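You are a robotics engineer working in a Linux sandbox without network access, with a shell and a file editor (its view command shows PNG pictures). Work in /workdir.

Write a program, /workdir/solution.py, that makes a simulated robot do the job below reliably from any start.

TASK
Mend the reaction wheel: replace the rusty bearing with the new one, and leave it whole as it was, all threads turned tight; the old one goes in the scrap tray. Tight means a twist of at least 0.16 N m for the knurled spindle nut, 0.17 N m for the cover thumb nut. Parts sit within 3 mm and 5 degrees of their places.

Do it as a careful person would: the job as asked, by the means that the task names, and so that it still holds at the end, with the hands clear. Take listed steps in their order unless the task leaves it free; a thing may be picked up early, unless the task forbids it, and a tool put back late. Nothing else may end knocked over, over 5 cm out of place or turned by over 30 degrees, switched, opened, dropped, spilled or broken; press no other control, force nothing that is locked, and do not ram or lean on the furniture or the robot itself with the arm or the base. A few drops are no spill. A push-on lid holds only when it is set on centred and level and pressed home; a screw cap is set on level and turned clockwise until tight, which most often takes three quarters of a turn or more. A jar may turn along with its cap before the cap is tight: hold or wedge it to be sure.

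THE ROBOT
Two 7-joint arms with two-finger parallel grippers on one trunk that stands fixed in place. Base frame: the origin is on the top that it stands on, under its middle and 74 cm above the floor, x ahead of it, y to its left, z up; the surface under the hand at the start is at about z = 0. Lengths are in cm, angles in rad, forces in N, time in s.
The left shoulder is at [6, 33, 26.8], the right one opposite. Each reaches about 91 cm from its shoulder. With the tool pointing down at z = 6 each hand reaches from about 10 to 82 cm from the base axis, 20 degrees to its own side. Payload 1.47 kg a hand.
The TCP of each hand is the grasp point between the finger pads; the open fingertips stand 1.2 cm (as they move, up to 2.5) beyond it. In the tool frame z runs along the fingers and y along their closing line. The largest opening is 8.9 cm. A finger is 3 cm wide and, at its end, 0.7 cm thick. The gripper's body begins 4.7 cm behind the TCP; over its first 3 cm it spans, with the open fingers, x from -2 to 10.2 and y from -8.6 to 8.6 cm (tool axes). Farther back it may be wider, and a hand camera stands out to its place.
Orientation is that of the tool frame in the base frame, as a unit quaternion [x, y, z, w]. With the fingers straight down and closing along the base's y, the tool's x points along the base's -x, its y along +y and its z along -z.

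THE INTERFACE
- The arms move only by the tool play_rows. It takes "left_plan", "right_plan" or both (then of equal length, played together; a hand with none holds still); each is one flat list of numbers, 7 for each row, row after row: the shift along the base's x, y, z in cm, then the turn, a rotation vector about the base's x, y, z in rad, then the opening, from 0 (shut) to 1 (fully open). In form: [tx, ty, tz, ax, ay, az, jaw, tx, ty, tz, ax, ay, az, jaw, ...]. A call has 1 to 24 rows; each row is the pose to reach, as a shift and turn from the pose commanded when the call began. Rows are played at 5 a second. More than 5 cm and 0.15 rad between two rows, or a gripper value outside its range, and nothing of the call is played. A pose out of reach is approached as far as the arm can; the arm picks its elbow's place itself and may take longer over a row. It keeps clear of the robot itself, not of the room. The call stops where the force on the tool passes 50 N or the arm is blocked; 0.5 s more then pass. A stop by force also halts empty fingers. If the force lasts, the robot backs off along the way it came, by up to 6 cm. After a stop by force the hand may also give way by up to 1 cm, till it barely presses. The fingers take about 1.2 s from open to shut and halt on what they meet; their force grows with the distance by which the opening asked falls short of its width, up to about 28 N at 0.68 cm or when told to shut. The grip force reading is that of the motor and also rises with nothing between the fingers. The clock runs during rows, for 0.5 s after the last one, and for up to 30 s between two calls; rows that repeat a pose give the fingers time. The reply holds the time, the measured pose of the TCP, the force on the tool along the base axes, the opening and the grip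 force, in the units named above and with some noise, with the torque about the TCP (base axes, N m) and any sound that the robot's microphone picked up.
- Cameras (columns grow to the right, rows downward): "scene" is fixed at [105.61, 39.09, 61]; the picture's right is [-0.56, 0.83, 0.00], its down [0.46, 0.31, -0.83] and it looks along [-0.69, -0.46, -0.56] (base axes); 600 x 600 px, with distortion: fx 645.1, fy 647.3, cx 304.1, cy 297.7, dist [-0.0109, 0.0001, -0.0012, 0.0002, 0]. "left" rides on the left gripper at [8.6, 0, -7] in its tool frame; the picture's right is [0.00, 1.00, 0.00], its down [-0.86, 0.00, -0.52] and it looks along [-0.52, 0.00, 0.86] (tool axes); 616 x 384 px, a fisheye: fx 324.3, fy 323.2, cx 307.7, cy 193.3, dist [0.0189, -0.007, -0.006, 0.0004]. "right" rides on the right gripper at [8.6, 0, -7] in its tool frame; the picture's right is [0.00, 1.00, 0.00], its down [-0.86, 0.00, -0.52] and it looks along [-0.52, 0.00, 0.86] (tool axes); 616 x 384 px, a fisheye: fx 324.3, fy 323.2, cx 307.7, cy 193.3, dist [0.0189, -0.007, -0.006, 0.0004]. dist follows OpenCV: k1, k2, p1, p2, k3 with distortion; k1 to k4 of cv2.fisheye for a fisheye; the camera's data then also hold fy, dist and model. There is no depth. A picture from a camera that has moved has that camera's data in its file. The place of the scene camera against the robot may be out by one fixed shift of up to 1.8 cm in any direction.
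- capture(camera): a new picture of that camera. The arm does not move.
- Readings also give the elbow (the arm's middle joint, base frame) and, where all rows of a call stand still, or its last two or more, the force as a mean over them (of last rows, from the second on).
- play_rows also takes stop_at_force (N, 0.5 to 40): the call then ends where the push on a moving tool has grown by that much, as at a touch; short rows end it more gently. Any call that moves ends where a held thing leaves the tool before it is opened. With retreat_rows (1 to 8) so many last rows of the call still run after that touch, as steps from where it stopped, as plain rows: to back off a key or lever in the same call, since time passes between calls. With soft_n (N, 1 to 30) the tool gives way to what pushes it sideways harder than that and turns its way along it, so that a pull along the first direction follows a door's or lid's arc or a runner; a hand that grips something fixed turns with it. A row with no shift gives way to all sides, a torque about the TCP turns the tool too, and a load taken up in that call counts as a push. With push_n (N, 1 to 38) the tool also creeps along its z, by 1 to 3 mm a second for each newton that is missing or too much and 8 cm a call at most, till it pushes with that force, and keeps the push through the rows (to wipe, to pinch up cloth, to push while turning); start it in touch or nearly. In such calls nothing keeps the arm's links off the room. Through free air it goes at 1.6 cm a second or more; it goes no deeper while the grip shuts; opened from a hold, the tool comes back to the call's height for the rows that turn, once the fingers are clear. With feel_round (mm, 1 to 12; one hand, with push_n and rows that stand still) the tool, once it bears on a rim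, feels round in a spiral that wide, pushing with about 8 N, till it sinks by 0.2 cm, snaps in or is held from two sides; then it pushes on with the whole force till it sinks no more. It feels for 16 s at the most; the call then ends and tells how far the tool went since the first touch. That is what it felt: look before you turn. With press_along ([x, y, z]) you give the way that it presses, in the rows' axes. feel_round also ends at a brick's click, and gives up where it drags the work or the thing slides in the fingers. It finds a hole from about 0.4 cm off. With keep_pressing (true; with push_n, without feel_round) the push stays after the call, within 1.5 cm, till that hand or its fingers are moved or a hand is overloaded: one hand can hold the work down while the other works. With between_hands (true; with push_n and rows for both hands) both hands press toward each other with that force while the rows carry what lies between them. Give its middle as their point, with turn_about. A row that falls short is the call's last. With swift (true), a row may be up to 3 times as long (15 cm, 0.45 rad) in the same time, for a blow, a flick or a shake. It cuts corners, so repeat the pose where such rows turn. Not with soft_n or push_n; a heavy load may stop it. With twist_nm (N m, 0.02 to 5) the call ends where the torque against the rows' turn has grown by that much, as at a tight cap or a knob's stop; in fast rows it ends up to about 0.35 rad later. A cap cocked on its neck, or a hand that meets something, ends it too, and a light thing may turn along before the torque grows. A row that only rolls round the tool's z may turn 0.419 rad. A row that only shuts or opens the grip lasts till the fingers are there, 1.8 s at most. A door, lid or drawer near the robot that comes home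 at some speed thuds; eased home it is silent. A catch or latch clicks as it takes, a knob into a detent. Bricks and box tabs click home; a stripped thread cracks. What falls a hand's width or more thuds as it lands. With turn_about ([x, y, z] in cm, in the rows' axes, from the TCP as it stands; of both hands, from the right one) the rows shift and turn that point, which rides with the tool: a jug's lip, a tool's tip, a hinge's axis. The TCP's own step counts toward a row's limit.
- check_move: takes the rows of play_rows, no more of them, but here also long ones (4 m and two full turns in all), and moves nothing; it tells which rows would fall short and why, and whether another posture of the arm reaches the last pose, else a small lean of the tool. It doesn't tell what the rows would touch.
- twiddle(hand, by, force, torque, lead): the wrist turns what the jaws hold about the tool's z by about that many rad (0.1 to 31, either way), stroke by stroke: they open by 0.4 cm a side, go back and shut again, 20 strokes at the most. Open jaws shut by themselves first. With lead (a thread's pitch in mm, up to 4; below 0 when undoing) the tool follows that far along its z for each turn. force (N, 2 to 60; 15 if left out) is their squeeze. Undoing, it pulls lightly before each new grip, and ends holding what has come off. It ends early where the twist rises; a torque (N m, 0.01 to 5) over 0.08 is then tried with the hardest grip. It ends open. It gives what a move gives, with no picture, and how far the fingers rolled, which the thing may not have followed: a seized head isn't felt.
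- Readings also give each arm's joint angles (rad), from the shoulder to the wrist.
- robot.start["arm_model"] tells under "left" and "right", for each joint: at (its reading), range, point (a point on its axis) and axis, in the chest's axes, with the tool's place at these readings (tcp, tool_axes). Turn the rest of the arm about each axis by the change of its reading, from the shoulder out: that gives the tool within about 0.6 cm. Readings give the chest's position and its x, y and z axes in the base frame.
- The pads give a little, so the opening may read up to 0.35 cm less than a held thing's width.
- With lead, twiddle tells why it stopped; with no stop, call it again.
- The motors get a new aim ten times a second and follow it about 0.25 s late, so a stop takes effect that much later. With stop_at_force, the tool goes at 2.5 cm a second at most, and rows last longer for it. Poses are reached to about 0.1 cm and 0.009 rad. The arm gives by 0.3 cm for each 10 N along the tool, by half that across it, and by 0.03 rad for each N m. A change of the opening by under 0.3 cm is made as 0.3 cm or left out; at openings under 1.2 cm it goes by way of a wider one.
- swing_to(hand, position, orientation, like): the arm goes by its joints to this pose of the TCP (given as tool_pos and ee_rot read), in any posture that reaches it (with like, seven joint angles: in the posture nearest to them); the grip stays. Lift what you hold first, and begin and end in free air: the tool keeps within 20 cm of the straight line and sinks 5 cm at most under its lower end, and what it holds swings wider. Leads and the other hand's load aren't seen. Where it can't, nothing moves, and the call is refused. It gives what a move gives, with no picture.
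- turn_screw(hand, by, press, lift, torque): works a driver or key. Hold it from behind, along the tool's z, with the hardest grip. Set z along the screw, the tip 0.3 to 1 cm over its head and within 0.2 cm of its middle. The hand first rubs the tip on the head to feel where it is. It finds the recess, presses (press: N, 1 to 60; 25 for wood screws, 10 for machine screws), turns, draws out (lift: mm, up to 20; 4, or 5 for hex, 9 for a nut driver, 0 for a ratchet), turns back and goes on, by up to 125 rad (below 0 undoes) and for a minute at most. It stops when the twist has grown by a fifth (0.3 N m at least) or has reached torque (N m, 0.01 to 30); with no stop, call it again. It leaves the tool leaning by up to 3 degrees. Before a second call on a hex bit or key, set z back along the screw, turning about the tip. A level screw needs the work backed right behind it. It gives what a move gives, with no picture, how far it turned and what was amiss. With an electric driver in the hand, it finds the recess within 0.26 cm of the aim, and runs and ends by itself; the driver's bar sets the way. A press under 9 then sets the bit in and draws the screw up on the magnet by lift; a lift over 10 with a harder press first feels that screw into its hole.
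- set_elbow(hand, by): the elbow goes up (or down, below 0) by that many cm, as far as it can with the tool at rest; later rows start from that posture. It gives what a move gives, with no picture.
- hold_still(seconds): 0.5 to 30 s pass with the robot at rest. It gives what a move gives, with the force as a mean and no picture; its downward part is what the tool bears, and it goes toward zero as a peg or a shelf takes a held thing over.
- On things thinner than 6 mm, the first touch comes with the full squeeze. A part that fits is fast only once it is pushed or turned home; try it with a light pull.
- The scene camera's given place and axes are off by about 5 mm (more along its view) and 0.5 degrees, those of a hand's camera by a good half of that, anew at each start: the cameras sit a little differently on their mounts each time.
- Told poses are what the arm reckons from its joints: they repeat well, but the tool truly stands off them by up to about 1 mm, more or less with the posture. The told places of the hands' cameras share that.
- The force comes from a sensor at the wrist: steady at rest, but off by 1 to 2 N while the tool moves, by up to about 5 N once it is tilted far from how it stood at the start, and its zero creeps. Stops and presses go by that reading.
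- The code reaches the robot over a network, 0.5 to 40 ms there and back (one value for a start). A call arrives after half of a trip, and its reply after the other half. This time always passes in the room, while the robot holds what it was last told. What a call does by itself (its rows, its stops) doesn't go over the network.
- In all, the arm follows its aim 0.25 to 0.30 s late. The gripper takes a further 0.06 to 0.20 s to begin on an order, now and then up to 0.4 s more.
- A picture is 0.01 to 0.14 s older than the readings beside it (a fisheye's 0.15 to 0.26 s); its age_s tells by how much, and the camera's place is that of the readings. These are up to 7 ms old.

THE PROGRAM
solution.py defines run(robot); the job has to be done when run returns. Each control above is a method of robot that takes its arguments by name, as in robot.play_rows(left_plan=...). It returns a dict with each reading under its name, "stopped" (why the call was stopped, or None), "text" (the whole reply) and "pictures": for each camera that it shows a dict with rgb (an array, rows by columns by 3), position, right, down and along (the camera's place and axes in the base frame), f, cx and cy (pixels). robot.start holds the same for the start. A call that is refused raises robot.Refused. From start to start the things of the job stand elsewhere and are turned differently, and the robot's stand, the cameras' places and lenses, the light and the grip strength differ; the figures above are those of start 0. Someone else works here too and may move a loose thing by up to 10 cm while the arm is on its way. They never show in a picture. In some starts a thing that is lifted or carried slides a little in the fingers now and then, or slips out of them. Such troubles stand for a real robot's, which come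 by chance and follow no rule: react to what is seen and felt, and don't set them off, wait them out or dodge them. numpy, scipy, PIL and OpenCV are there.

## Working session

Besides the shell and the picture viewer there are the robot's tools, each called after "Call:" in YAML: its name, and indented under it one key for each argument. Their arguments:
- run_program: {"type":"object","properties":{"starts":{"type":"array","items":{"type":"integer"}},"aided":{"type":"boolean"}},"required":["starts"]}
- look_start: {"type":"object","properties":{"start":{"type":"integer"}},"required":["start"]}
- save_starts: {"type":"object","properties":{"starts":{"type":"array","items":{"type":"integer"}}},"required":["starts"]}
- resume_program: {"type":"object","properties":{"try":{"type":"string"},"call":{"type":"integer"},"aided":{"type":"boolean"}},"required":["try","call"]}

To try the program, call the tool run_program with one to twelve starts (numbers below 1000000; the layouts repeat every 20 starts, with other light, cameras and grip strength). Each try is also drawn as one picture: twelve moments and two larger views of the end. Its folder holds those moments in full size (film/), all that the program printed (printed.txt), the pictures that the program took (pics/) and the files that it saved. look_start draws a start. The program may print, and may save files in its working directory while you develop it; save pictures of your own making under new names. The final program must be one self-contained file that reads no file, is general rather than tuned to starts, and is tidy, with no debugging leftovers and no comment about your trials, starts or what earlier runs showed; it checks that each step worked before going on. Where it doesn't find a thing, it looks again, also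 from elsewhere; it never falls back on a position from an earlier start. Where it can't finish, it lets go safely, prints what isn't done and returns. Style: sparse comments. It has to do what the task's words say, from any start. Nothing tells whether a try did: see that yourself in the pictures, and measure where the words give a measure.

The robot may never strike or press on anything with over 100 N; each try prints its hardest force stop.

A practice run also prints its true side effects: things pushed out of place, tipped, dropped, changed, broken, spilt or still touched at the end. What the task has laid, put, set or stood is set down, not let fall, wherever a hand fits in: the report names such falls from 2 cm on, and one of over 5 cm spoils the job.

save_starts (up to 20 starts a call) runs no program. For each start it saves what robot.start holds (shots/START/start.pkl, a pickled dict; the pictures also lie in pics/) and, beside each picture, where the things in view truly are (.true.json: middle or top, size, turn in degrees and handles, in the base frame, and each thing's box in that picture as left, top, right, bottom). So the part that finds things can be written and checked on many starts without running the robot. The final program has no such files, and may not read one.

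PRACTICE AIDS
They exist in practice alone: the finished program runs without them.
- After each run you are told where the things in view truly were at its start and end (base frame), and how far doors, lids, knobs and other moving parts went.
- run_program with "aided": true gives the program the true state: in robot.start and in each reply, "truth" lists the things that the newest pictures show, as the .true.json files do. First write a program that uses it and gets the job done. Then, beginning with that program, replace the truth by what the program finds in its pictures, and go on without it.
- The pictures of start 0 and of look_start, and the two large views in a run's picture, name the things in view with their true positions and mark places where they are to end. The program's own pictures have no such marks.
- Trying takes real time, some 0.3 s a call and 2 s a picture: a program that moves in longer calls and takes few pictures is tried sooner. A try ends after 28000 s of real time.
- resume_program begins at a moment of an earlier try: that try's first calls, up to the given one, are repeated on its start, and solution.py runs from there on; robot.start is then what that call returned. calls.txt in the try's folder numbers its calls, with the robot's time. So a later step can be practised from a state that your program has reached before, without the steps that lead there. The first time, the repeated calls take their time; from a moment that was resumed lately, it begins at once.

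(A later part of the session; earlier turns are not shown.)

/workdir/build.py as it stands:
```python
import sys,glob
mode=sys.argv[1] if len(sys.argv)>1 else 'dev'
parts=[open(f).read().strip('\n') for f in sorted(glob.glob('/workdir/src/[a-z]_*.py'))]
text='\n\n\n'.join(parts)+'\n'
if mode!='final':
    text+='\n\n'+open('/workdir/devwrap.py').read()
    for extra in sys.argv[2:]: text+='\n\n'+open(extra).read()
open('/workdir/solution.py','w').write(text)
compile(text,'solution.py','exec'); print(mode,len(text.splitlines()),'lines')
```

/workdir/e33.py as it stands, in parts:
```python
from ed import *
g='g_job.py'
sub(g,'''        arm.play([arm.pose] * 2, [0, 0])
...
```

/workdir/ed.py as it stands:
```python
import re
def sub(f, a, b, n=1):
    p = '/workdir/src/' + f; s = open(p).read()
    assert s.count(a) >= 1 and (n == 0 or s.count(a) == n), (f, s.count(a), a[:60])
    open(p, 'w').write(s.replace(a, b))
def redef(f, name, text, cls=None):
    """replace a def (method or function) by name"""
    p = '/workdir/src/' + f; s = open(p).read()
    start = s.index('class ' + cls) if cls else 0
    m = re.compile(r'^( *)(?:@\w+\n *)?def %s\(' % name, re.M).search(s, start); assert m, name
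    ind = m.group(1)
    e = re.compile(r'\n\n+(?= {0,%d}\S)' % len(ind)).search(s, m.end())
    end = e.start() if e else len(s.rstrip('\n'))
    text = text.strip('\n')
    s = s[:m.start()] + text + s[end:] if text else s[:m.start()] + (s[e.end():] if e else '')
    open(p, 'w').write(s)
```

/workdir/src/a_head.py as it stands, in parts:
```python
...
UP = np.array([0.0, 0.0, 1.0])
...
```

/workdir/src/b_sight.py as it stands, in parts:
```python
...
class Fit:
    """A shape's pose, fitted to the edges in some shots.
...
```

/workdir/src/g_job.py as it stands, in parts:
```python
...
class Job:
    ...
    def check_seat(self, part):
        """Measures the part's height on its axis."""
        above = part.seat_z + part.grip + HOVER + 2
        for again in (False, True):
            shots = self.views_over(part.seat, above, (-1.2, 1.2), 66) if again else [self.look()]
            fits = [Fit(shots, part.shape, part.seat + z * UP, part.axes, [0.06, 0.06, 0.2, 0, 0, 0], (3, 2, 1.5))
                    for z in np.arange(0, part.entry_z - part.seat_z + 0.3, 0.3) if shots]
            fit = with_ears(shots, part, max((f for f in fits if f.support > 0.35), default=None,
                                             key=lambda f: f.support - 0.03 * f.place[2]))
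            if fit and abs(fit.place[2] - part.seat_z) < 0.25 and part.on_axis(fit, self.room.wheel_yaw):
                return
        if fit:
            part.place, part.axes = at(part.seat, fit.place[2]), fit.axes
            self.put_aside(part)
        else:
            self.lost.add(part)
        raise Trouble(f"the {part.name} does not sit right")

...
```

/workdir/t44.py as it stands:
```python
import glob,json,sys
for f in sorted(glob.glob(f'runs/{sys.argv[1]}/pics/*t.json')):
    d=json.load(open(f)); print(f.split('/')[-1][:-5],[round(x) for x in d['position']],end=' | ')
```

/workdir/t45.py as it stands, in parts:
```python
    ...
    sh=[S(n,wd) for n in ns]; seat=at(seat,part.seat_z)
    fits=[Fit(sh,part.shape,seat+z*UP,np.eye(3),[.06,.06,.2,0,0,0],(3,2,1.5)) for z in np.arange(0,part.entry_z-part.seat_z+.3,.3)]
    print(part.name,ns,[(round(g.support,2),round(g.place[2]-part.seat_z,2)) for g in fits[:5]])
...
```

View /workdir/v/a.png

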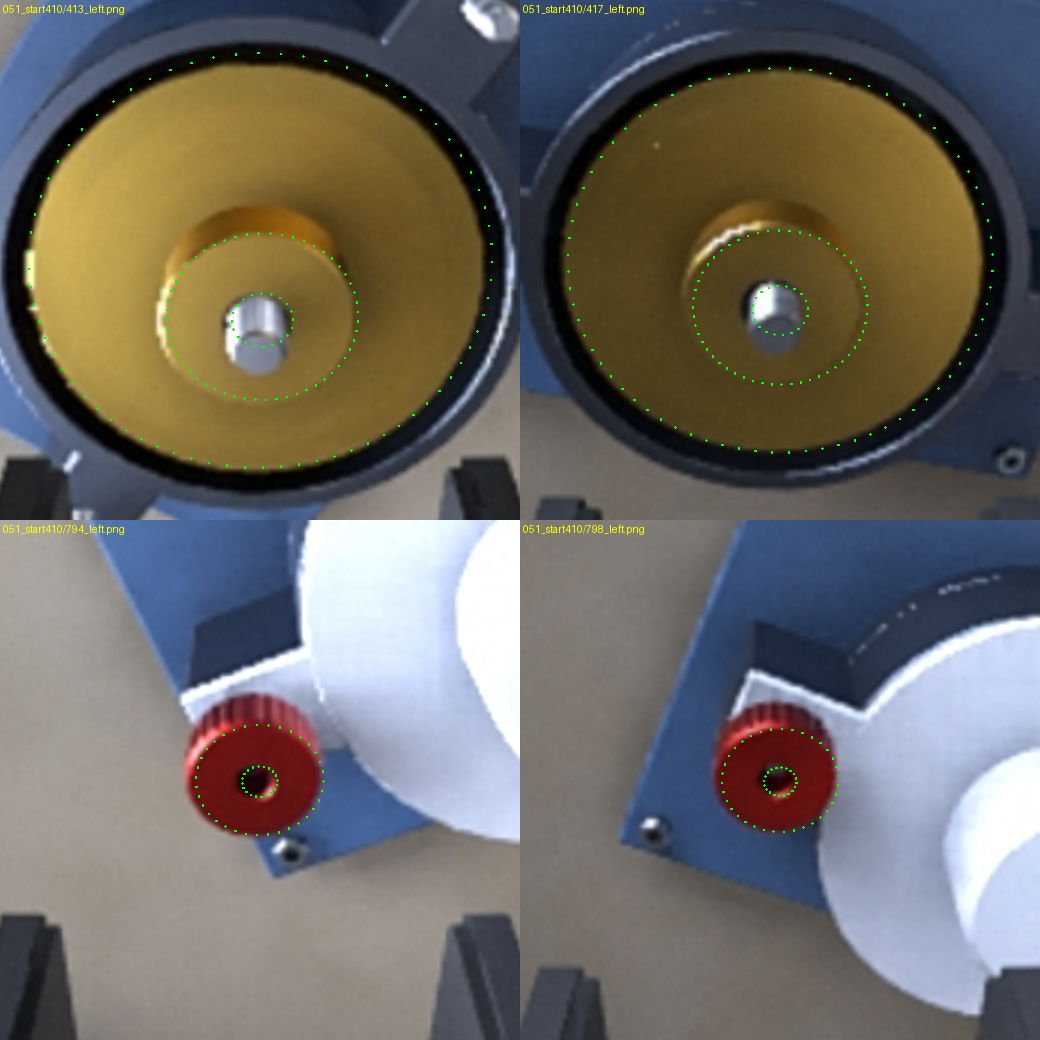

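```bash
cd /workdir; cat > e34.py <<'E'
from ed import *
g='g_job.py'
sub(g,'''            fits = [Fit(shots, part.shape, part.seat + z * UP, part.axes, [0.06, 0.06, 0.2, 0, 0, 0], (3, 2, 1.5))
                    for z in''','''            play, reaches = (0.25, (5, 4, 3, 2, 1.5)) if len(shots) > 1 else (0.06, (3, 2, 1.5))
            fits = [Fit(shots, part.shape, part.seat + z * UP, part.axes, [play, play, 0.2, 0, 0, 0], reaches)
                    for z in''')
E
python3 e34.py; sed -i 's/fits=\[Fit(sh,part.shape,seat+z\*UP,np.eye(3),\[.06,.06,.2,0,0,0\],(3,2,1.5))/fits=[Fit(sh,part.shape,seat+z*UP,np.eye(3),[.25,.25,.2,0,0,0],(5,4,3,2,1.5))/' t45.py; python3 t45.py | grep -v free | sed 's/np.float64//g'; python3 build.py dev
```

```text
[20.97  10.42   0.119] -1.5721769761776208 0.28637441992759705
[21.165 10.366  0.   ] -1.5678128546204322 0.5193637609481812 [-0.238 -0.112 -0.063 -0.002 -0.002 -0.001]
flywheel [413] [(0.7, (-0.04)), (0.71, (-0.01)), (0.35, (0.61)), (0.3, (0.91)), (0.34, (1.23))]
flywheel [417, 421] [(0.6, (-0.0)), (0.58, (0.01)), (0.22, (0.54)), (0.3, (0.84)), (0.28, (1.02))]
flywheel [442, 447] [(0.55, (0.04)), (0.55, (0.05)), (0.34, (0.46)), (0.25, (0.86)), (0.28, (1.04))]
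flywheel [615, 619] [(0.63, (-0.0)), (0.62, (0.01)), (0.24, (0.53)), (0.3, (0.84)), (0.28, (1.03))]
spindle nut [684] [(0.71, (0.01)), (0.66, (0.28)), (0.67, (0.48)), (0.18, (0.84)), (0.18, (1.29))]
thumb nut [794] [(0.66, (0.0)), (0.62, (0.21)), (0.46, (0.54)), (0.11, (0.95)), (0.12, (1.2))]
thumb nut [798, 802] [(0.62, (-0.04)), (0.58, (0.03)), (0.43, (0.26)), (0.08, (0.9)), (0.11, (1.26))]
thumb nut [875] [(0.65, (0.01)), (0.62, (0.24)), (0.56, (0.48)), (0.06, (0.93)), (0.09, (1.23))]
thumb nut [889] [(0.67, (-0.04)), (0.65, (0.17)), (0.2, (0.63)), (0.23, (0.93)), (0.27, (1.18))]
[49, 53, 58, 62] [0.013 0.023 0.002] 0.0017414988422383981 0.5041555762290955
[413, 417, 421] [ 0.044  0.157 -0.001] -0.008061461590772145 0.4571945071220398
[794, 798, 802] [-0.011  0.033  0.   ] 0.0037158359209710223 0.44430801272392273
[889, 893, 897] [-0.009  0.088 -0.   ] 0.005769746049691493 0.4575709402561188
dev 2347 lines
```

Call:
run_program:
  starts: [407,410,421]
  aided: true

```text
start 407: the program ran to its end; ended at 1287 s after 680 calls; force stops 0; side effects: none; picture: runs/052_start407/film.png
truly, at the start (base frame, cm): new bearing middle [20.0, -13.2, 0.7], turned -2.0 degrees; domed wheel cover middle [8.7, -10.5, 6.9], turned 90.0 degrees; cover thumb nut middle [8.7, -17.3, 6.6], turned 90.0 degrees; cover thumb nut middle [8.7, -3.7, 6.6], turned 90.0 degrees; scrap top [11.4, 12.7, 0.4], turned -145.0 degrees; scrap tray middle [11.4, 12.7, 1.3], turned -145.0 degrees
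truly, at the end (base frame, cm): new bearing middle [8.7, -10.5, 3.7], turned 44.0 degrees; domed wheel cover middle [8.7, -10.4, 6.9], turned 90.0 degrees; cover thumb nut middle [8.7, -17.3, 6.6], turned -133.0 degrees; cover thumb nut middle [8.7, -3.7, 6.6], turned 104.0 degrees; rusty bearing middle [11.6, 12.8, 1.1], turned 159.0 degrees; scrap top [11.4, 12.7, 0.4], turned -145.0 degrees
The wheel is mended and the rusty bearing lies in the tray.

start 410: the program ran to its end; ended at 1116 s after 599 calls; force stops 0; side effects: none; picture: runs/052_start410/film.png
truly, at the start (base frame, cm): new bearing middle [28.5, 40.4, 0.7], turned 24.0 degrees; domed wheel cover middle [21.3, 10.5, 6.9], turned -90.0 degrees; cover thumb nut middle [21.3, 17.3, 6.6], turned -90.0 degrees; cover thumb nut middle [21.3, 3.7, 6.6], turned -90.0 degrees; scrap top [19.1, -22.6, 0.4], turned -78.0 degrees; leaflet middle [48.3, 5.5, 13.3], turned -81.0 degrees; wiring chart middle [78.6, 10.5, 13.3], turned 90.0 degrees
truly, at the end (base frame, cm): domed wheel cover middle [21.3, 10.5, 6.9], turned -91.0 degrees; cover thumb nut middle [21.3, 17.3, 6.6], turned 12.0 degrees; cover thumb nut middle [21.3, 3.7, 6.6], turned 17.0 degrees; rusty bearing middle [19.3, -22.9, 1.1], turned -160.0 degrees; scrap top [19.1, -22.6, 0.4], turned -78.0 degrees
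The wheel is mended and the rusty bearing lies in the tray.

start 421: the program ran to its end; ended at 1111 s after 586 calls; force stops 0; side effects: none; picture: runs/052_start421/film.png
truly, at the start (base frame, cm): new bearing middle [54.2, 34.7, 0.7], turned 31.0 degrees; domed wheel cover middle [29.6, 20.6, 6.9], turned -135.0 degrees; cover thumb nut middle [34.4, 25.5, 6.6], turned -135.0 degrees; cover thumb nut middle [24.7, 15.8, 6.6], turned -135.0 degrees; scrap top [14.6, -3.8, 0.4], turned -162.0 degrees; leaflet middle [52.5, 10.0, 13.3], turned -127.0 degrees; wiring chart middle [70.1, -19.9, 13.3], turned 45.0 degrees; scrap tray middle [14.6, -3.8, 1.3], turned -162.0 degrees
truly, at the end (base frame, cm): domed wheel cover middle [29.6, 20.8, 6.9], turned -135.0 degrees; cover thumb nut middle [34.4, 25.5, 6.6], turned -109.0 degrees; cover thumb nut middle [24.7, 15.8, 6.6], turned 165.0 degrees; rusty bearing middle [14.5, -3.6, 1.1], turned -165.0 degrees; scrap top [14.6, -3.8, 0.4], turned -162.0 degrees
the spindle nut does not catch its thread
The wheel is mended and the rusty bearing lies in the tray.
```

```bash
cd /workdir; grep -n "STEP\|!!!\|twid" runs/052_start421/log.txt | cut -c1-260; awk '/STEP put_aside thumb/{n++} n>=1 && n<=2' runs/052_start421/log.txt | sed '/STEP put_aside cover/q' | cut -c1-170 | grep -v "roll_back" | head -90
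```

```text
38:=== STEP put_aside thumb nut call 54 real 69 cpu 13
80:=== STEP put_aside thumb nut call 99 real 174 cpu 14
118:=== STEP put_aside cover call 140 real 277 cpu 15
140:=== STEP put_aside spindle nut call 163 real 305 cpu 17
177:=== STEP put_aside flywheel call 203 real 384 cpu 18
197:=== STEP scrap rusty bearing call 224 real 407 cpu 19
216:=== STEP put_on new bearing call 249 real 435 cpu 22
243:=== STEP put_on flywheel call 278 real 465 cpu 23
266:=== STEP put_on spindle nut call 303 real 492 cpu 24
313:!!! the spindle nut does not catch its thread
374:420 754 l twist<tighten<screw_on<put_on twid by=0.7 force=60 torqu=0.25 lead=1.5 [29.67 20.49 8.93] h-0.09 l0.006 F[-0.3 -0.6 -0.1] T[0.09 -0.05 0.00] w4.22 j0.01 e53 STOP the twist at the wrist rose to the torque asked for  {'fingers rolled': '0.14', 'str
376:422 770 l twist<tighten<screw_on<put_on twid by=0.7 force=60 torqu=0.25 lead=1.5 [29.64 20.45 8.93] h-0.13 l0.003 F[-0.2 -0.7 -0.0] T[0.10 -0.06 0.00] w4.22 j-0.01 e53 STOP the twist at the wrist rose to the torque asked for  {'fingers rolled': '0.017', 's
381:=== STEP put_on cover call 426 real 719 cpu 27
402:=== STEP put_on thumb nut call 449 real 749 cpu 30
448:500 921 l twist<tighten<screw_on<put_on twid by=0.7 force=60 torqu=0.25 lead=1.0 [34.53 25.37 8.53] h-0.07 l0.002 F[-0.1 -0.4 -0.1] T[0.04 -0.03 0.00] w3.53 j0.13 e56 STOP the twist at the wrist rose to the torque asked for  {'fingers rolled': '0.017', 'st
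453:=== STEP put_on thumb nut call 504 real 861 cpu 31
504:560 1045 l twist<tighten<screw_on<put_on twid by=0.7 force=60 torqu=0.25 lead=1.0 [24.74 15.74 8.52] h-0.52 l0.004 F[0.1 -0.5 0.2] T[0.07 0.00 0.00] w3.53 j0.01 e54 STOP the twist at the wrist rose to the torque asked for  {'fingers rolled': '0.14', 'strok
506:562 1060 l twist<tighten<screw_on<put_on twid by=0.7 force=60 torqu=0.25 lead=1.0 [24.72 15.74 8.48] h-0.53 l0.003 F[0.2 -0.6 0.2] T[0.07 0.03 0.00] w3.53 j0.01 e54 STOP the twist at the wrist rose to the torque asked for  {'fingers rolled': '0.017', 'stro
511:=== STEP put_on thumb nut call 566 real 989 cpu 32
518:577 1087 l twist<tighten<screw_on<put_on twid by=0.7 force=60 torqu=0.25 lead=1.0 [34.53 25.37 8.44] h-0.11 l0.002 F[0.1 -0.3 0.1] T[0.07 0.01 0.00] w3.60 j0.09 e56 STOP the twist at the wrist rose to the torque asked for  {'fingers rolled': '0.227', 'stro
520:579 1102 l twist<tighten<screw_on<put_on twid by=0.7 force=60 torqu=0.25 lead=1.0 [34.50 25.39 8.49] h-0.09 l0.002 F[0.0 -0.3 0.2] T[0.04 0.00 0.00] w3.53 j0.10 e56 STOP the twist at the wrist rose to the torque asked for  {'fingers rolled': '0.017', 'stro
527:!!! The wheel is mended and the rusty bearing lies in the tray.
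=== STEP put_aside thumb nut call 54 real 69 cpu 13
55 58 l set_opening<open_hand<unscrew< 1  [29.55 20.82 16.01] h-2.68 l0.002 F[-0.2 0.1 -0.4] T[-0.03 -0.03 -0.01] w3.56 j-2.11 e52   
58 63 l travel<over_thread<unscrew<put 19  [24.78 15.96 12.62] h-0.74 l0.002 F[0.5 0.1 -0.6] T[-0.02 -0.01 0.00] w3.56 j-0.27 e52   
61 65 l unscrew<put_aside 7  [24.83 15.90 12.56] h-2.97 l0.004 F[0.2 -0.3 0.1] T[0.02 0.03 -0.01] w3.56 j-2.21 e53   
62 66 l settle<come_down<unscrew<put_a 2  [24.73 15.88 11.42] h-2.97 l0.002 F[0.0 0.0 -0.2] T[-0.02 0.00 -0.01] w3.56 j-2.21 e53   
63 67 l settle<come_down<unscrew<put_a 2  [24.85 15.90 11.28] h-2.97 l0.004 F[0.0 0.0 -0.1] T[0.00 -0.01 0.00] w3.56 j-2.21 e53   
64 68 l settle<come_down<unscrew<put_a 2  [24.83 15.88 11.39] h-2.97 l0.006 F[-0.1 0.3 -0.2] T[-0.06 -0.02 -0.01] w3.56 j-2.20 e53   
65 70 l feel_to<come_down<unscrew<put_ 7 stop_=7 [24.80 15.93 8.52] h-2.97 l0.006 F[-0.3 0.3 -0.2] T[-0.05 -0.04 -0.01] w3.56 j-2.20 e55   
66 71 l pause<unscrew<put_aside hold  [24.82 15.92 8.55] h-2.97 l0.006 F[-0.2 0.3 -0.1] T[-0.05 -0.07 -0.01] w3.56 j-2.20 e54   
67 75 l held_down<unscrew<put_aside 18  [24.66 15.64 8.57] h2.04 l0.008 F[0.9 -12.0 -9.1] T[-0.29 0.09 -0.02] w2.38 j2.19 e49   
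69 84 l held_down<unscrew<put_aside 18  [24.64 15.67 8.70] h2.04 l0.007 F[-0.4 -10.3 -9.0] T[-0.15 0.07 -0.01] w2.38 j2.19 e49   
71 93 l held_down<unscrew<put_aside 18  [24.64 15.64 8.76] h2.03 l0.004 F[-1.6 -9.9 -9.3] T[-0.23 0.07 -0.03] w2.41 j2.19 e49   
73 102 l held_down<unscrew<put_aside 18  [24.64 15.62 8.88] h2.04 l0.007 F[-1.2 -11.8 -9.9] T[-0.25 -0.02 0.01] w2.31 j2.19 e49   
75 111 l held_down<unscrew<put_aside 18  [24.65 15.66 8.93] h2.04 l0.006 F[-2.2 -9.4 -7.8] T[-0.13 0.10 -0.01] w2.41 j2.19 e49   
77 120 l held_down<unscrew<put_aside 18  [24.67 15.62 9.00] h2.03 l0.007 F[-2.1 -9.3 -7.5] T[-0.30 0.06 0.01] w2.31 j2.18 e49   
79 130 l held_down<unscrew<put_aside 18  [24.66 15.66 9.07] h2.04 l0.006 F[-1.6 -10.6 -8.8] T[-0.30 0.06 -0.01] w2.41 j2.19 e49   
81 139 l held_down<unscrew<put_aside 18  [24.68 15.73 9.47] h2.03 l0.002 F[-3.5 -5.9 -1.9] T[-0.17 0.10 -0.01] w2.31 j2.19 e49   
83 148 l held_down<unscrew<put_aside 18  [24.71 15.70 9.46] h2.03 l0.006 F[-2.8 -6.5 -2.4] T[-0.21 0.05 0.00] w2.41 j2.18 e49   
85 157 l held_down<unscrew<put_aside 18  [24.71 15.69 9.48] h2.03 l0.002 F[-3.3 -6.5 -1.8] T[-0.13 0.10 0.00] w2.41 j2.18 e49   
86 158 l feel_to<unscrew<put_aside 4 stop_=5 [24.82 15.93 10.30] h2.04 l0.006 F[0.0 0.1 -0.3] T[-0.02 0.00 -0.01] w2.41 j2.18 e48   
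87 159 l lift<unscrew<put_aside 1  [24.78 15.96 11.53] h2.04 l0.004 F[0.0 -0.1 -0.5] T[0.01 -0.01 0.00] w2.41 j2.19 e47   
90 165 l travel<put_aside 24  [41.15 32.23 6.58] h-0.02 l0.002 F[0.0 0.1 -0.2] T[0.00 0.01 0.00] w2.41 j-0.02 e56   
91 166 l pause<check_load<put_aside hold  [41.15 32.23 6.58] h-0.02 l0.002 F[-0.1 -0.0 -0.1] T[-0.04 -0.03 0.00] w2.41 j-0.02 e56   
   held thumb nut offset [0.01 -0.00 2.95] err [0.06 -0.07 -0.07] yaw 63.0 tilt 0
   check_load True shot 16 [0.01 -0.00 2.95] lean 0.000 err [0.06 -0.07 -0.07] yaw 63.0 tilt 0
93 167 l lay_down<put_aside 1  [41.15 32.23 6.58] h-0.02 l0.002 F[-0.1 -0.1 -0.2] T[-0.01 -0.02 0.00] w2.41 j-0.02 e56   
94 169 l feel_to<lay_down<put_aside 7 stop_=5 [41.14 32.17 3.64] h-0.02 l0.003 F[0.0 0.2 0.0] T[-0.03 -0.01 0.00] w2.41 j0.01 e55   
95 171 l feel_to<lay_down<put_aside 12 stop_=3.5 [41.20 32.16 2.87] h-0.02 l0.003 F[-0.2 0.0 0.2] T[-0.01 -0.02 0.00] w2.41 j0.02 e55 STOP stopped in row 7 (left hand): t
96 172 l set_opening<let_go<lay_down<pu 1  [41.20 32.16 2.87] h-0.02 l0.003 F[-0.2 -0.0 0.0] T[-0.04 -0.01 0.00] w4.09 j0.02 e55   
97 174 l let_go<lay_down<put_aside 7  [41.09 32.19 9.88] h-0.02 l0.002 F[-0.3 -0.1 0.1] T[0.02 -0.01 -0.01] w4.09 j-0.04 e56   
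98 175 l pause<check_laid<put_aside hold  [41.09 32.19 9.87] h-0.02 l0.002 F[-0.1 -0.0 -0.0] T[0.02 -0.03 -0.01] w4.09 j-0.04 e56   
   sight thumb nut shot 17 span 2.0 at [41.40 32.24 0.00] yaw -0.0 sup 0.70 n 55 err [0.20 -0.06 0.00] yaw 63.0 tilt 0
   laid thumb nut  tilt 0 err [0.20 -0.06 -0.00] yaw 63.0 tilt 0
=== STEP put_aside thumb nut call 99 real 174 cpu 14
100 176 l set_opening<open_hand<unscrew< 1  [41.09 32.19 9.87] h-0.02 l0.002 F[-0.1 -0.0 -0.0] T[0.00 0.00 -0.01] w3.56 j-0.04 e56   
103 178 l travel<over_thread<unscrew<put 7  [34.45 25.48 12.51] h-0.26 l0.006 F[-0.5 -0.4 -0.0] T[-0.02 -0.02 -0.01] w3.56 j-0.14 e55   
106 180 l unscrew<put_aside 7  [34.50 25.46 12.53] h-2.62 l0.003 F[-0.2 0.1 0.0] T[-0.03 -0.03 0.00] w3.56 j-2.29 e55   
107 181 l settle<come_down<unscrew<put_a 2  [34.48 25.48 11.32] h-2.62 l0.004 F[-0.1 0.0 0.1] T[-0.01 -0.02 0.00] w3.56 j-2.29 e55   
108 183 l feel_to<come_down<unscrew<put_ 7 stop_=7 [34.48 25.47 8.56] h-2.62 l0.004 F[0.2 -0.3 0.1] T[0.03 0.01 -0.01] w3.56 j-2.29 e56   
109 184 l pause<unscrew<put_aside hold  [34.48 25.47 8.56] h-2.62 l0.004 F[-0.1 0.1 -0.1] T[-0.03 -0.02 -0.01] w3.56 j-2.29 e56   
110 189 l held_down<unscrew<put_aside 18  [34.43 25.25 8.65] h2.38 l0.004 F[1.5 -7.4 -8.3] T[-0.03 -0.13 0.01] w2.31 j2.30 e54   
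112 198 l held_down<unscrew<put_aside 18  [34.46 25.24 8.68] h2.39 l0.004 F[1.9 -6.8 -8.0] T[-0.28 0.02 -0.01] w2.41 j2.32 e54   
114 206 l held_down<unscrew<put_aside 18  [34.43 25.26 8.81] h2.39 l0.007 F[2.1 -6.9 -8.2] T[-0.12 -0.10 0.01] w2.31 j2.31 e54   
116 215 l held_down<unscrew<put_aside 18  [34.44 25.23 8.84] h2.39 l0.004 F[2.1 -7.1 -7.9] T[-0.27 -0.04 0.01] w2.41 j2.31 e54   
118 224 l held_down<unscrew<put_aside 18  [34.41 25.26 8.93] h2.39 l0.003 F[2.2 -6.9 -7.7] T[-0.26 0.05 0.02] w2.38 j2.31 e54   
120 233 l held_down<unscrew<put_aside 18  [34.43 25.24 9.03] h2.38 l0.004 F[2.0 -7.6 -7.9] T[-0.07 -0.14 0.00] w2.38 j2.31 e55   
122 242 l held_down<unscrew<put_aside 18  [34.48 25.24 9.09] h2.38 l0.003 F[2.3 -6.8 -7.9] T[-0.19 -0.15 0.01] w2.38 j2.31 e54   
124 251 l held_down<unscrew<put_aside 18  [34.46 25.31 9.43] h2.39 l0.003 F[-0.9 -6.1 -2.3] T[-0.18 -0.03 0.00] w2.38 j2.32 e54   
126 260 l held_down<unscrew<put_aside 18  [34.45 25.32 9.47] h2.39 l0.002 F[-1.6 -3.5 -0.4] T[-0.10 -0.02 0.00] w2.38 j2.31 e54   
127 261 l feel_to<unscrew<put_aside 4 stop_=5 [34.53 25.47 10.34] h2.38 l0.003 F[-0.3 0.1 -0.4] T[-0.01 -0.05 -0.01] w2.38 j2.30 e54   
128 262 l lift<unscrew<put_aside 1  [34.46 25.39 11.57] h2.38 l0.003 F[-0.1 0.0 -0.2] T[-0.01 -0.03 0.00] w2.38 j2.30 e54   
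131 267 l travel<put_aside 22  [34.67 38.21 6.48] h0.19 l0.007 F[-0.3 -0.0 -0.1] T[0.00 -0.05 0.00] w2.38 j-0.02 e56   
132 268 l pause<check_load<put_aside hold  [34.67 38.21 6.48] h0.19 l0.007 F[-0.3 -0.1 -0.1] T[0.04 -0.06 0.00] w2.38 j-0.02 e56   
   held thumb nut offset [0.02 -0.00 2.95] err [0.08 -0.01 -0.07] yaw 156.0 tilt 0
   check_load True shot 18 [0.02 -0.00 2.95] lean 0.000 err [0.08 -0.01 -0.07] yaw 156.0 tilt 0
134 269 l lay_down<put_aside 1  [34.67 38.21 6.48] h0.19 l0.007 F[-0.3 -0.1 -0.1] T[0.04 -0.04 0.00] w2.38 j-0.02 e56   
135 271 l feel_to<lay_down<put_aside 7 stop_=5 [34.64 38.18 3.61] h0.18 l0.006 F[-0.3 -0.1 -0.4] T[0.01 -0.05 0.00] w2.38 j-0.03 e56   
136 273 l feel_to<lay_down<put_aside 12 stop_=3.5 [34.66 38.19 2.90] h0.18 l0.006 F[0.0 -0.2 0.7] T[0.02 -0.01 0.00] w2.38 j-0.03 e56 STOP stopped in row 7 (left hand): t
137 274 l set_opening<let_go<lay_down<pu 1  [34.65 38.19 2.89] h0.18 l0.006 F[-0.1 -0.1 0.2] T[0.02 -0.03 0.00] w3.96 j-0.03 e56   
138 276 l let_go<lay_down<put_aside 7  [34.64 38.22 9.88] h0.18 l0.006 F[-0.3 -0.2 -0.0] T[0.03 -0.04 0.00] w3.96 j-0.03 e55   
139 277 l pause<check_laid<put_aside hold  [34.63 38.22 9.87] h0.18 l0.004 F[-0.1 -0.2 -0.1] T[0.03 -0.03 0.00] w3.96 j-0.03 e55   
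   sight thumb nut shot 19 span 2.0 at [34.80 38.29 0.00] yaw -0.0 sup 0.64 n 55 err [0.20 0.09 0.00] yaw 156.0 tilt 0
   laid thumb nut  tilt 0 err [0.20 0.09 0.00] yaw 156.0 tilt 0
=== STEP put_aside cover call 140 real 277 cpu 15
```

```bash
cd /workdir; awk '{print $4}' runs/051_start421/calls.txt | uniq -c | awk '{printf "%s%s ", $1, substr($2,1,5)}' | head -c 1500; echo; sed -n 50,175p runs/051_start421/calls.txt | awk '{printf "%s:%s:%s ", $1,$2,substr($4,1,4)}'; echo; python3 t44.py 051_start421; echo; python3 t44.py 051_start407
```

```text
2play_ 1hold_ 1captu 1hold_ 1captu 1play_ 1hold_ 1captu 1hold_ 1captu 1play_ 1hold_ 1captu 1hold_ 1captu 1play_ 1hold_ 1captu 1hold_ 1captu 1play_ 1check 1play_ 1hold_ 1captu 1check 1play_ 1hold_ 1captu 1check 1play_ 1hold_ 1captu 1check 1play_ 1hold_ 1captu 1check 1play_ 1hold_ 1captu 1check 1play_ 1hold_ 1captu 1check 1play_ 1hold_ 1captu 1check 1play_ 1hold_ 1captu 1play_ 2check 1play_ 2check 3play_ 1hold_ 35play_ 2check 1play_ 2check 3play_ 1hold_ 17play_ 2check 1play_ 1hold_ 1captu 5play_ 1hold_ 1captu 1play_ 2check 1play_ 2check 4play_ 1hold_ 17play_ 2check 1play_ 1hold_ 1captu 5play_ 1hold_ 1captu 2check 10play_ 2check 2play_ 1hold_ 1captu 5play_ 1hold_ 1captu 1play_ 2check 1play_ 2check 4play_ 1hold_ 17play_ 2check 1play_ 1hold_ 1captu 5play_ 1hold_ 1captu 2check 8play_ 2check 1play_ 1hold_ 1captu 5play_ 1hold_ 1captu 3check 5play_ 1hold_ 3play_ 2check 1play_ 1hold_ 1captu 2check 6play_ 1hold_ 1captu 2check 3play_ 1hold_ 1captu 5play_ 2check 2play_ 1hold_ 1captu 11play_ 1hold_ 1captu 2check 2play_ 1hold_ 1captu 5play_ 2check 1play_ 1hold_ 1captu 7play_ 1hold_ 1captu 2check 2play_ 1hold_ 1captu 5play_ 2check 1play_ 2check 1play_ 1hold_ 1captu 28play_ 1twidd 1play_ 1twidd 1play_ 1twidd 2play_ 1hold_ 1captu 2check 2play_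 1hold_ 1captu 4play_ 2check 2play_ 1hold_ 1captu 5play_ 1hold_ 1captu 2check 2play_ 1hold_ 1captu 5play_ 2check 1play_ 2check 1play_ 1hold_ 1captu 31play_ 1twidd 2play_ 1hold_ 1captu 2check 2play_ 1hold_ 1captu 6play_ 2check 1play_ 2check 1play_ 1hold_ 1
50:50.9:capt 51:51.0:chec 52:53.1:play 53:54.1:hold 54:54.2:capt 55:58.9:play 56:59.0:chec 57:59.0:chec 58:63.4:play 59:63.4:chec 60:63.5:chec 61:65.4:play 62:66.4:play 63:68.3:play 64:69.4:hold 65:73.9:play 66:78.3:play 67:83.1:play 68:87.2:play 69:92.0:play 70:96.4:play 71:101.2:play 72:105.3:play 73:110.1:play 74:114.5:play 75:119.0:play 76:123.6:play 77:128.2:play 78:132.3:play 79:137.1:play 80:141.5:play 81:146.2:play 82:150.4:play 83:155.0:play 84:159.3:play 85:163.9:play 86:168.3:play 87:173.0:play 88:177.2:play 89:181.8:play 90:185.9:play 91:190.5:play 92:194.9:play 93:199.4:play 94:203.6:play 95:208.4:play 96:212.5:play 97:213.3:play 98:215.9:play 99:217.2:play 100:217.2:chec 101:217.3:chec 102:219.9:play 103:219.9:chec 104:219.9:chec 105:221.9:play 106:222.9:play 107:224.8:play 108:225.9:hold 109:230.4:play 110:234.8:play 111:239.6:play 112:243.7:play 113:248.5:play 114:252.8:play 115:257.4:play 116:261.6:play 117:266.4:play 118:270.5:play 119:275.1:play 120:279.5:play 121:284.0:play 122:288.4:play 123:293.2:play 124:294.5:play 125:295.3:play 126:295.6:chec 127:295.8:chec 128:301.1:play 129:302.2:hold 130:302.2:capt 131:303.1:play 132:305.0:play 133:306.9:play 134:308.1:play 135:310.1:play 136:311.1:hold 137:311.1:capt 138:311.9:play 139:312.0:chec 140:312.1:chec 141:314.0:play 142:314.1:chec 143:314.1:chec 144:316.1:play 145:317.0:play 146:318.0:play 147:320.0:play 148:321.0:hold 149:325.8:play 150:329.9:play 151:334.5:play 152:338.9:play 153:343.4:play 154:347.8:play 155:352.6:play 156:356.7:play 157:361.5:play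 158:365.9:play 159:370.4:play 160:374.6:play 161:379.4:play 162:383.5:play 163:388.1:play 164:389.5:play 165:390.2:play 166:390.5:chec 167:390.6:chec 168:395.6:play 169:396.6:hold 170:396.6:capt 171:397.6:play 172:399.3:play 173:401.6:play 174:402.8:play 175:404.7:play 
000_left [32, 52, 38] | 000_right [38, 1, 38] | 004_left [29, 33, 43] | 007_right [25, -20, 43] | 010_left [41, 29, 43] | 012_right [37, -17, 43] | 016_left [37, 17, 43] | 018_right [41, -29, 43] | 021_left [25, 20, 43] | 024_right [29, -33, 43] | 030_left [22, 17, 41] | 035_left [32, 13, 41] | 039_left [38, 23, 41] | 044_left [28, 29, 41] | 049_left [28, 29, 20] | 053_left [38, 23, 23] | 058_left [32, 13, 20] | 062_left [22, 17, 23] | 161_left [50, 32, 14] | 168_left [50, 32, 17] | 206_left [43, 40, 14] | 213_left [43, 40, 17] | 232_left [34, -23, 14] | 240_left [34, -23, 17] | 276_left [51, 43, 13] | 283_left [51, 43, 17] | 299_left [34, 57, 15] | 306_left [34, 57, 18] | 324_left [19, -11, 20] | 334_left [19, -11, 17] | 341_left [50, 42, 17] | 353_left [37, 17, 19] | 366_left [37, 16, 20] | 373_left [34, 57, 18] | 383_left [37, 17, 21] | 392_left [37, 16, 21] | 398_left [51, 43, 17] | 412_left [24, 27, 20] | 452_left [38, 18, 23] | 458_left [34, -23, 17] | 468_left [36, 27, 19] | 476_left [36, 27, 22] | 482_left [43, 40, 17] | 495_left [29, 32, 20] | 533_left [43, 25, 23] | 539_left [50, 32, 17] | 554_left [22, 24, 20] | 596_left [31, 10, 23] | 613_left [43, 24, 23] | 
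000_left [23, -3, 44] | 000_right [32, -49, 35] | 004_left [25, 20, 43] | 007_right [29, -33, 43] | 010_left [37, 17, 43] | 012_right [40, -29, 43] | 016_left [40, 29, 43] | 018_right [37, -17, 43] | 021_left [29, 33, 43] | 024_right [25, -20, 43] | 030_right [1, -14, 41] | 035_right [2, -5, 41] | 040_right [16, -5, 41] | 045_right [15, -16, 41] | 051_right [15, -16, 20] | 056_right [16, -5, 23] | 061_right [2, -6, 20] | 065_right [1, -15, 23] | 1029_right [8, -9, 23] | 1044_right [16, -8, 23] | 120_right [28, 3, 14] | 128_right [28, 3, 17] | 227_right [24, 12, 14] | 235_right [24, 12, 17] | 250_right [39, -20, 13] | 257_right [39, -20, 17] | 302_right [37, -2, 13] | 310_right [37, -2, 17] | 330_right [27, -23, 25] | 335_right [29, -9, 25] | 339_right [16, -12, 25] | 343_right [15, -7, 21] | 347_right [28, -4, 21] | 351_right [29, -17, 21] | 365_right [36, -53, 15] | 372_right [37, -53, 18] | 388_right [19, 20, 20] | 436_right [17, 20, 20] | 447_right [8, 20, 17] | 453_right [29, -13, 17] | 463_right [15, -4, 19] | 473_right [14, -4, 20] | 479_right [37, -53, 18] | 490_right [12, -3, 21] | 500_right [12, -3, 21] | 506_right [37, -1, 17] | 520_right [5, -3, 20] | 573_right [13, -3, 23] | 579_right [39, -20, 17] | 589_right [9, -2, 19] | 602_right [9, -2, 22] | 609_right [24, 12, 17] | 624_right [17, -3, 20] | 781_right [18, -4, 22] | 787_right [28, 3, 17] | 809_right [29, -11, 25] | 813_right [28, 3, 25] | 817_right [15, -2, 25] | 822_right [20, 2, 17] | 826_right [32, 6, 17] | 830_right [34, -7, 17] | 851_right [17, 0, 17] | 857_right [28, 3, 17] | 984_right [2, -22, 20] | 
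```

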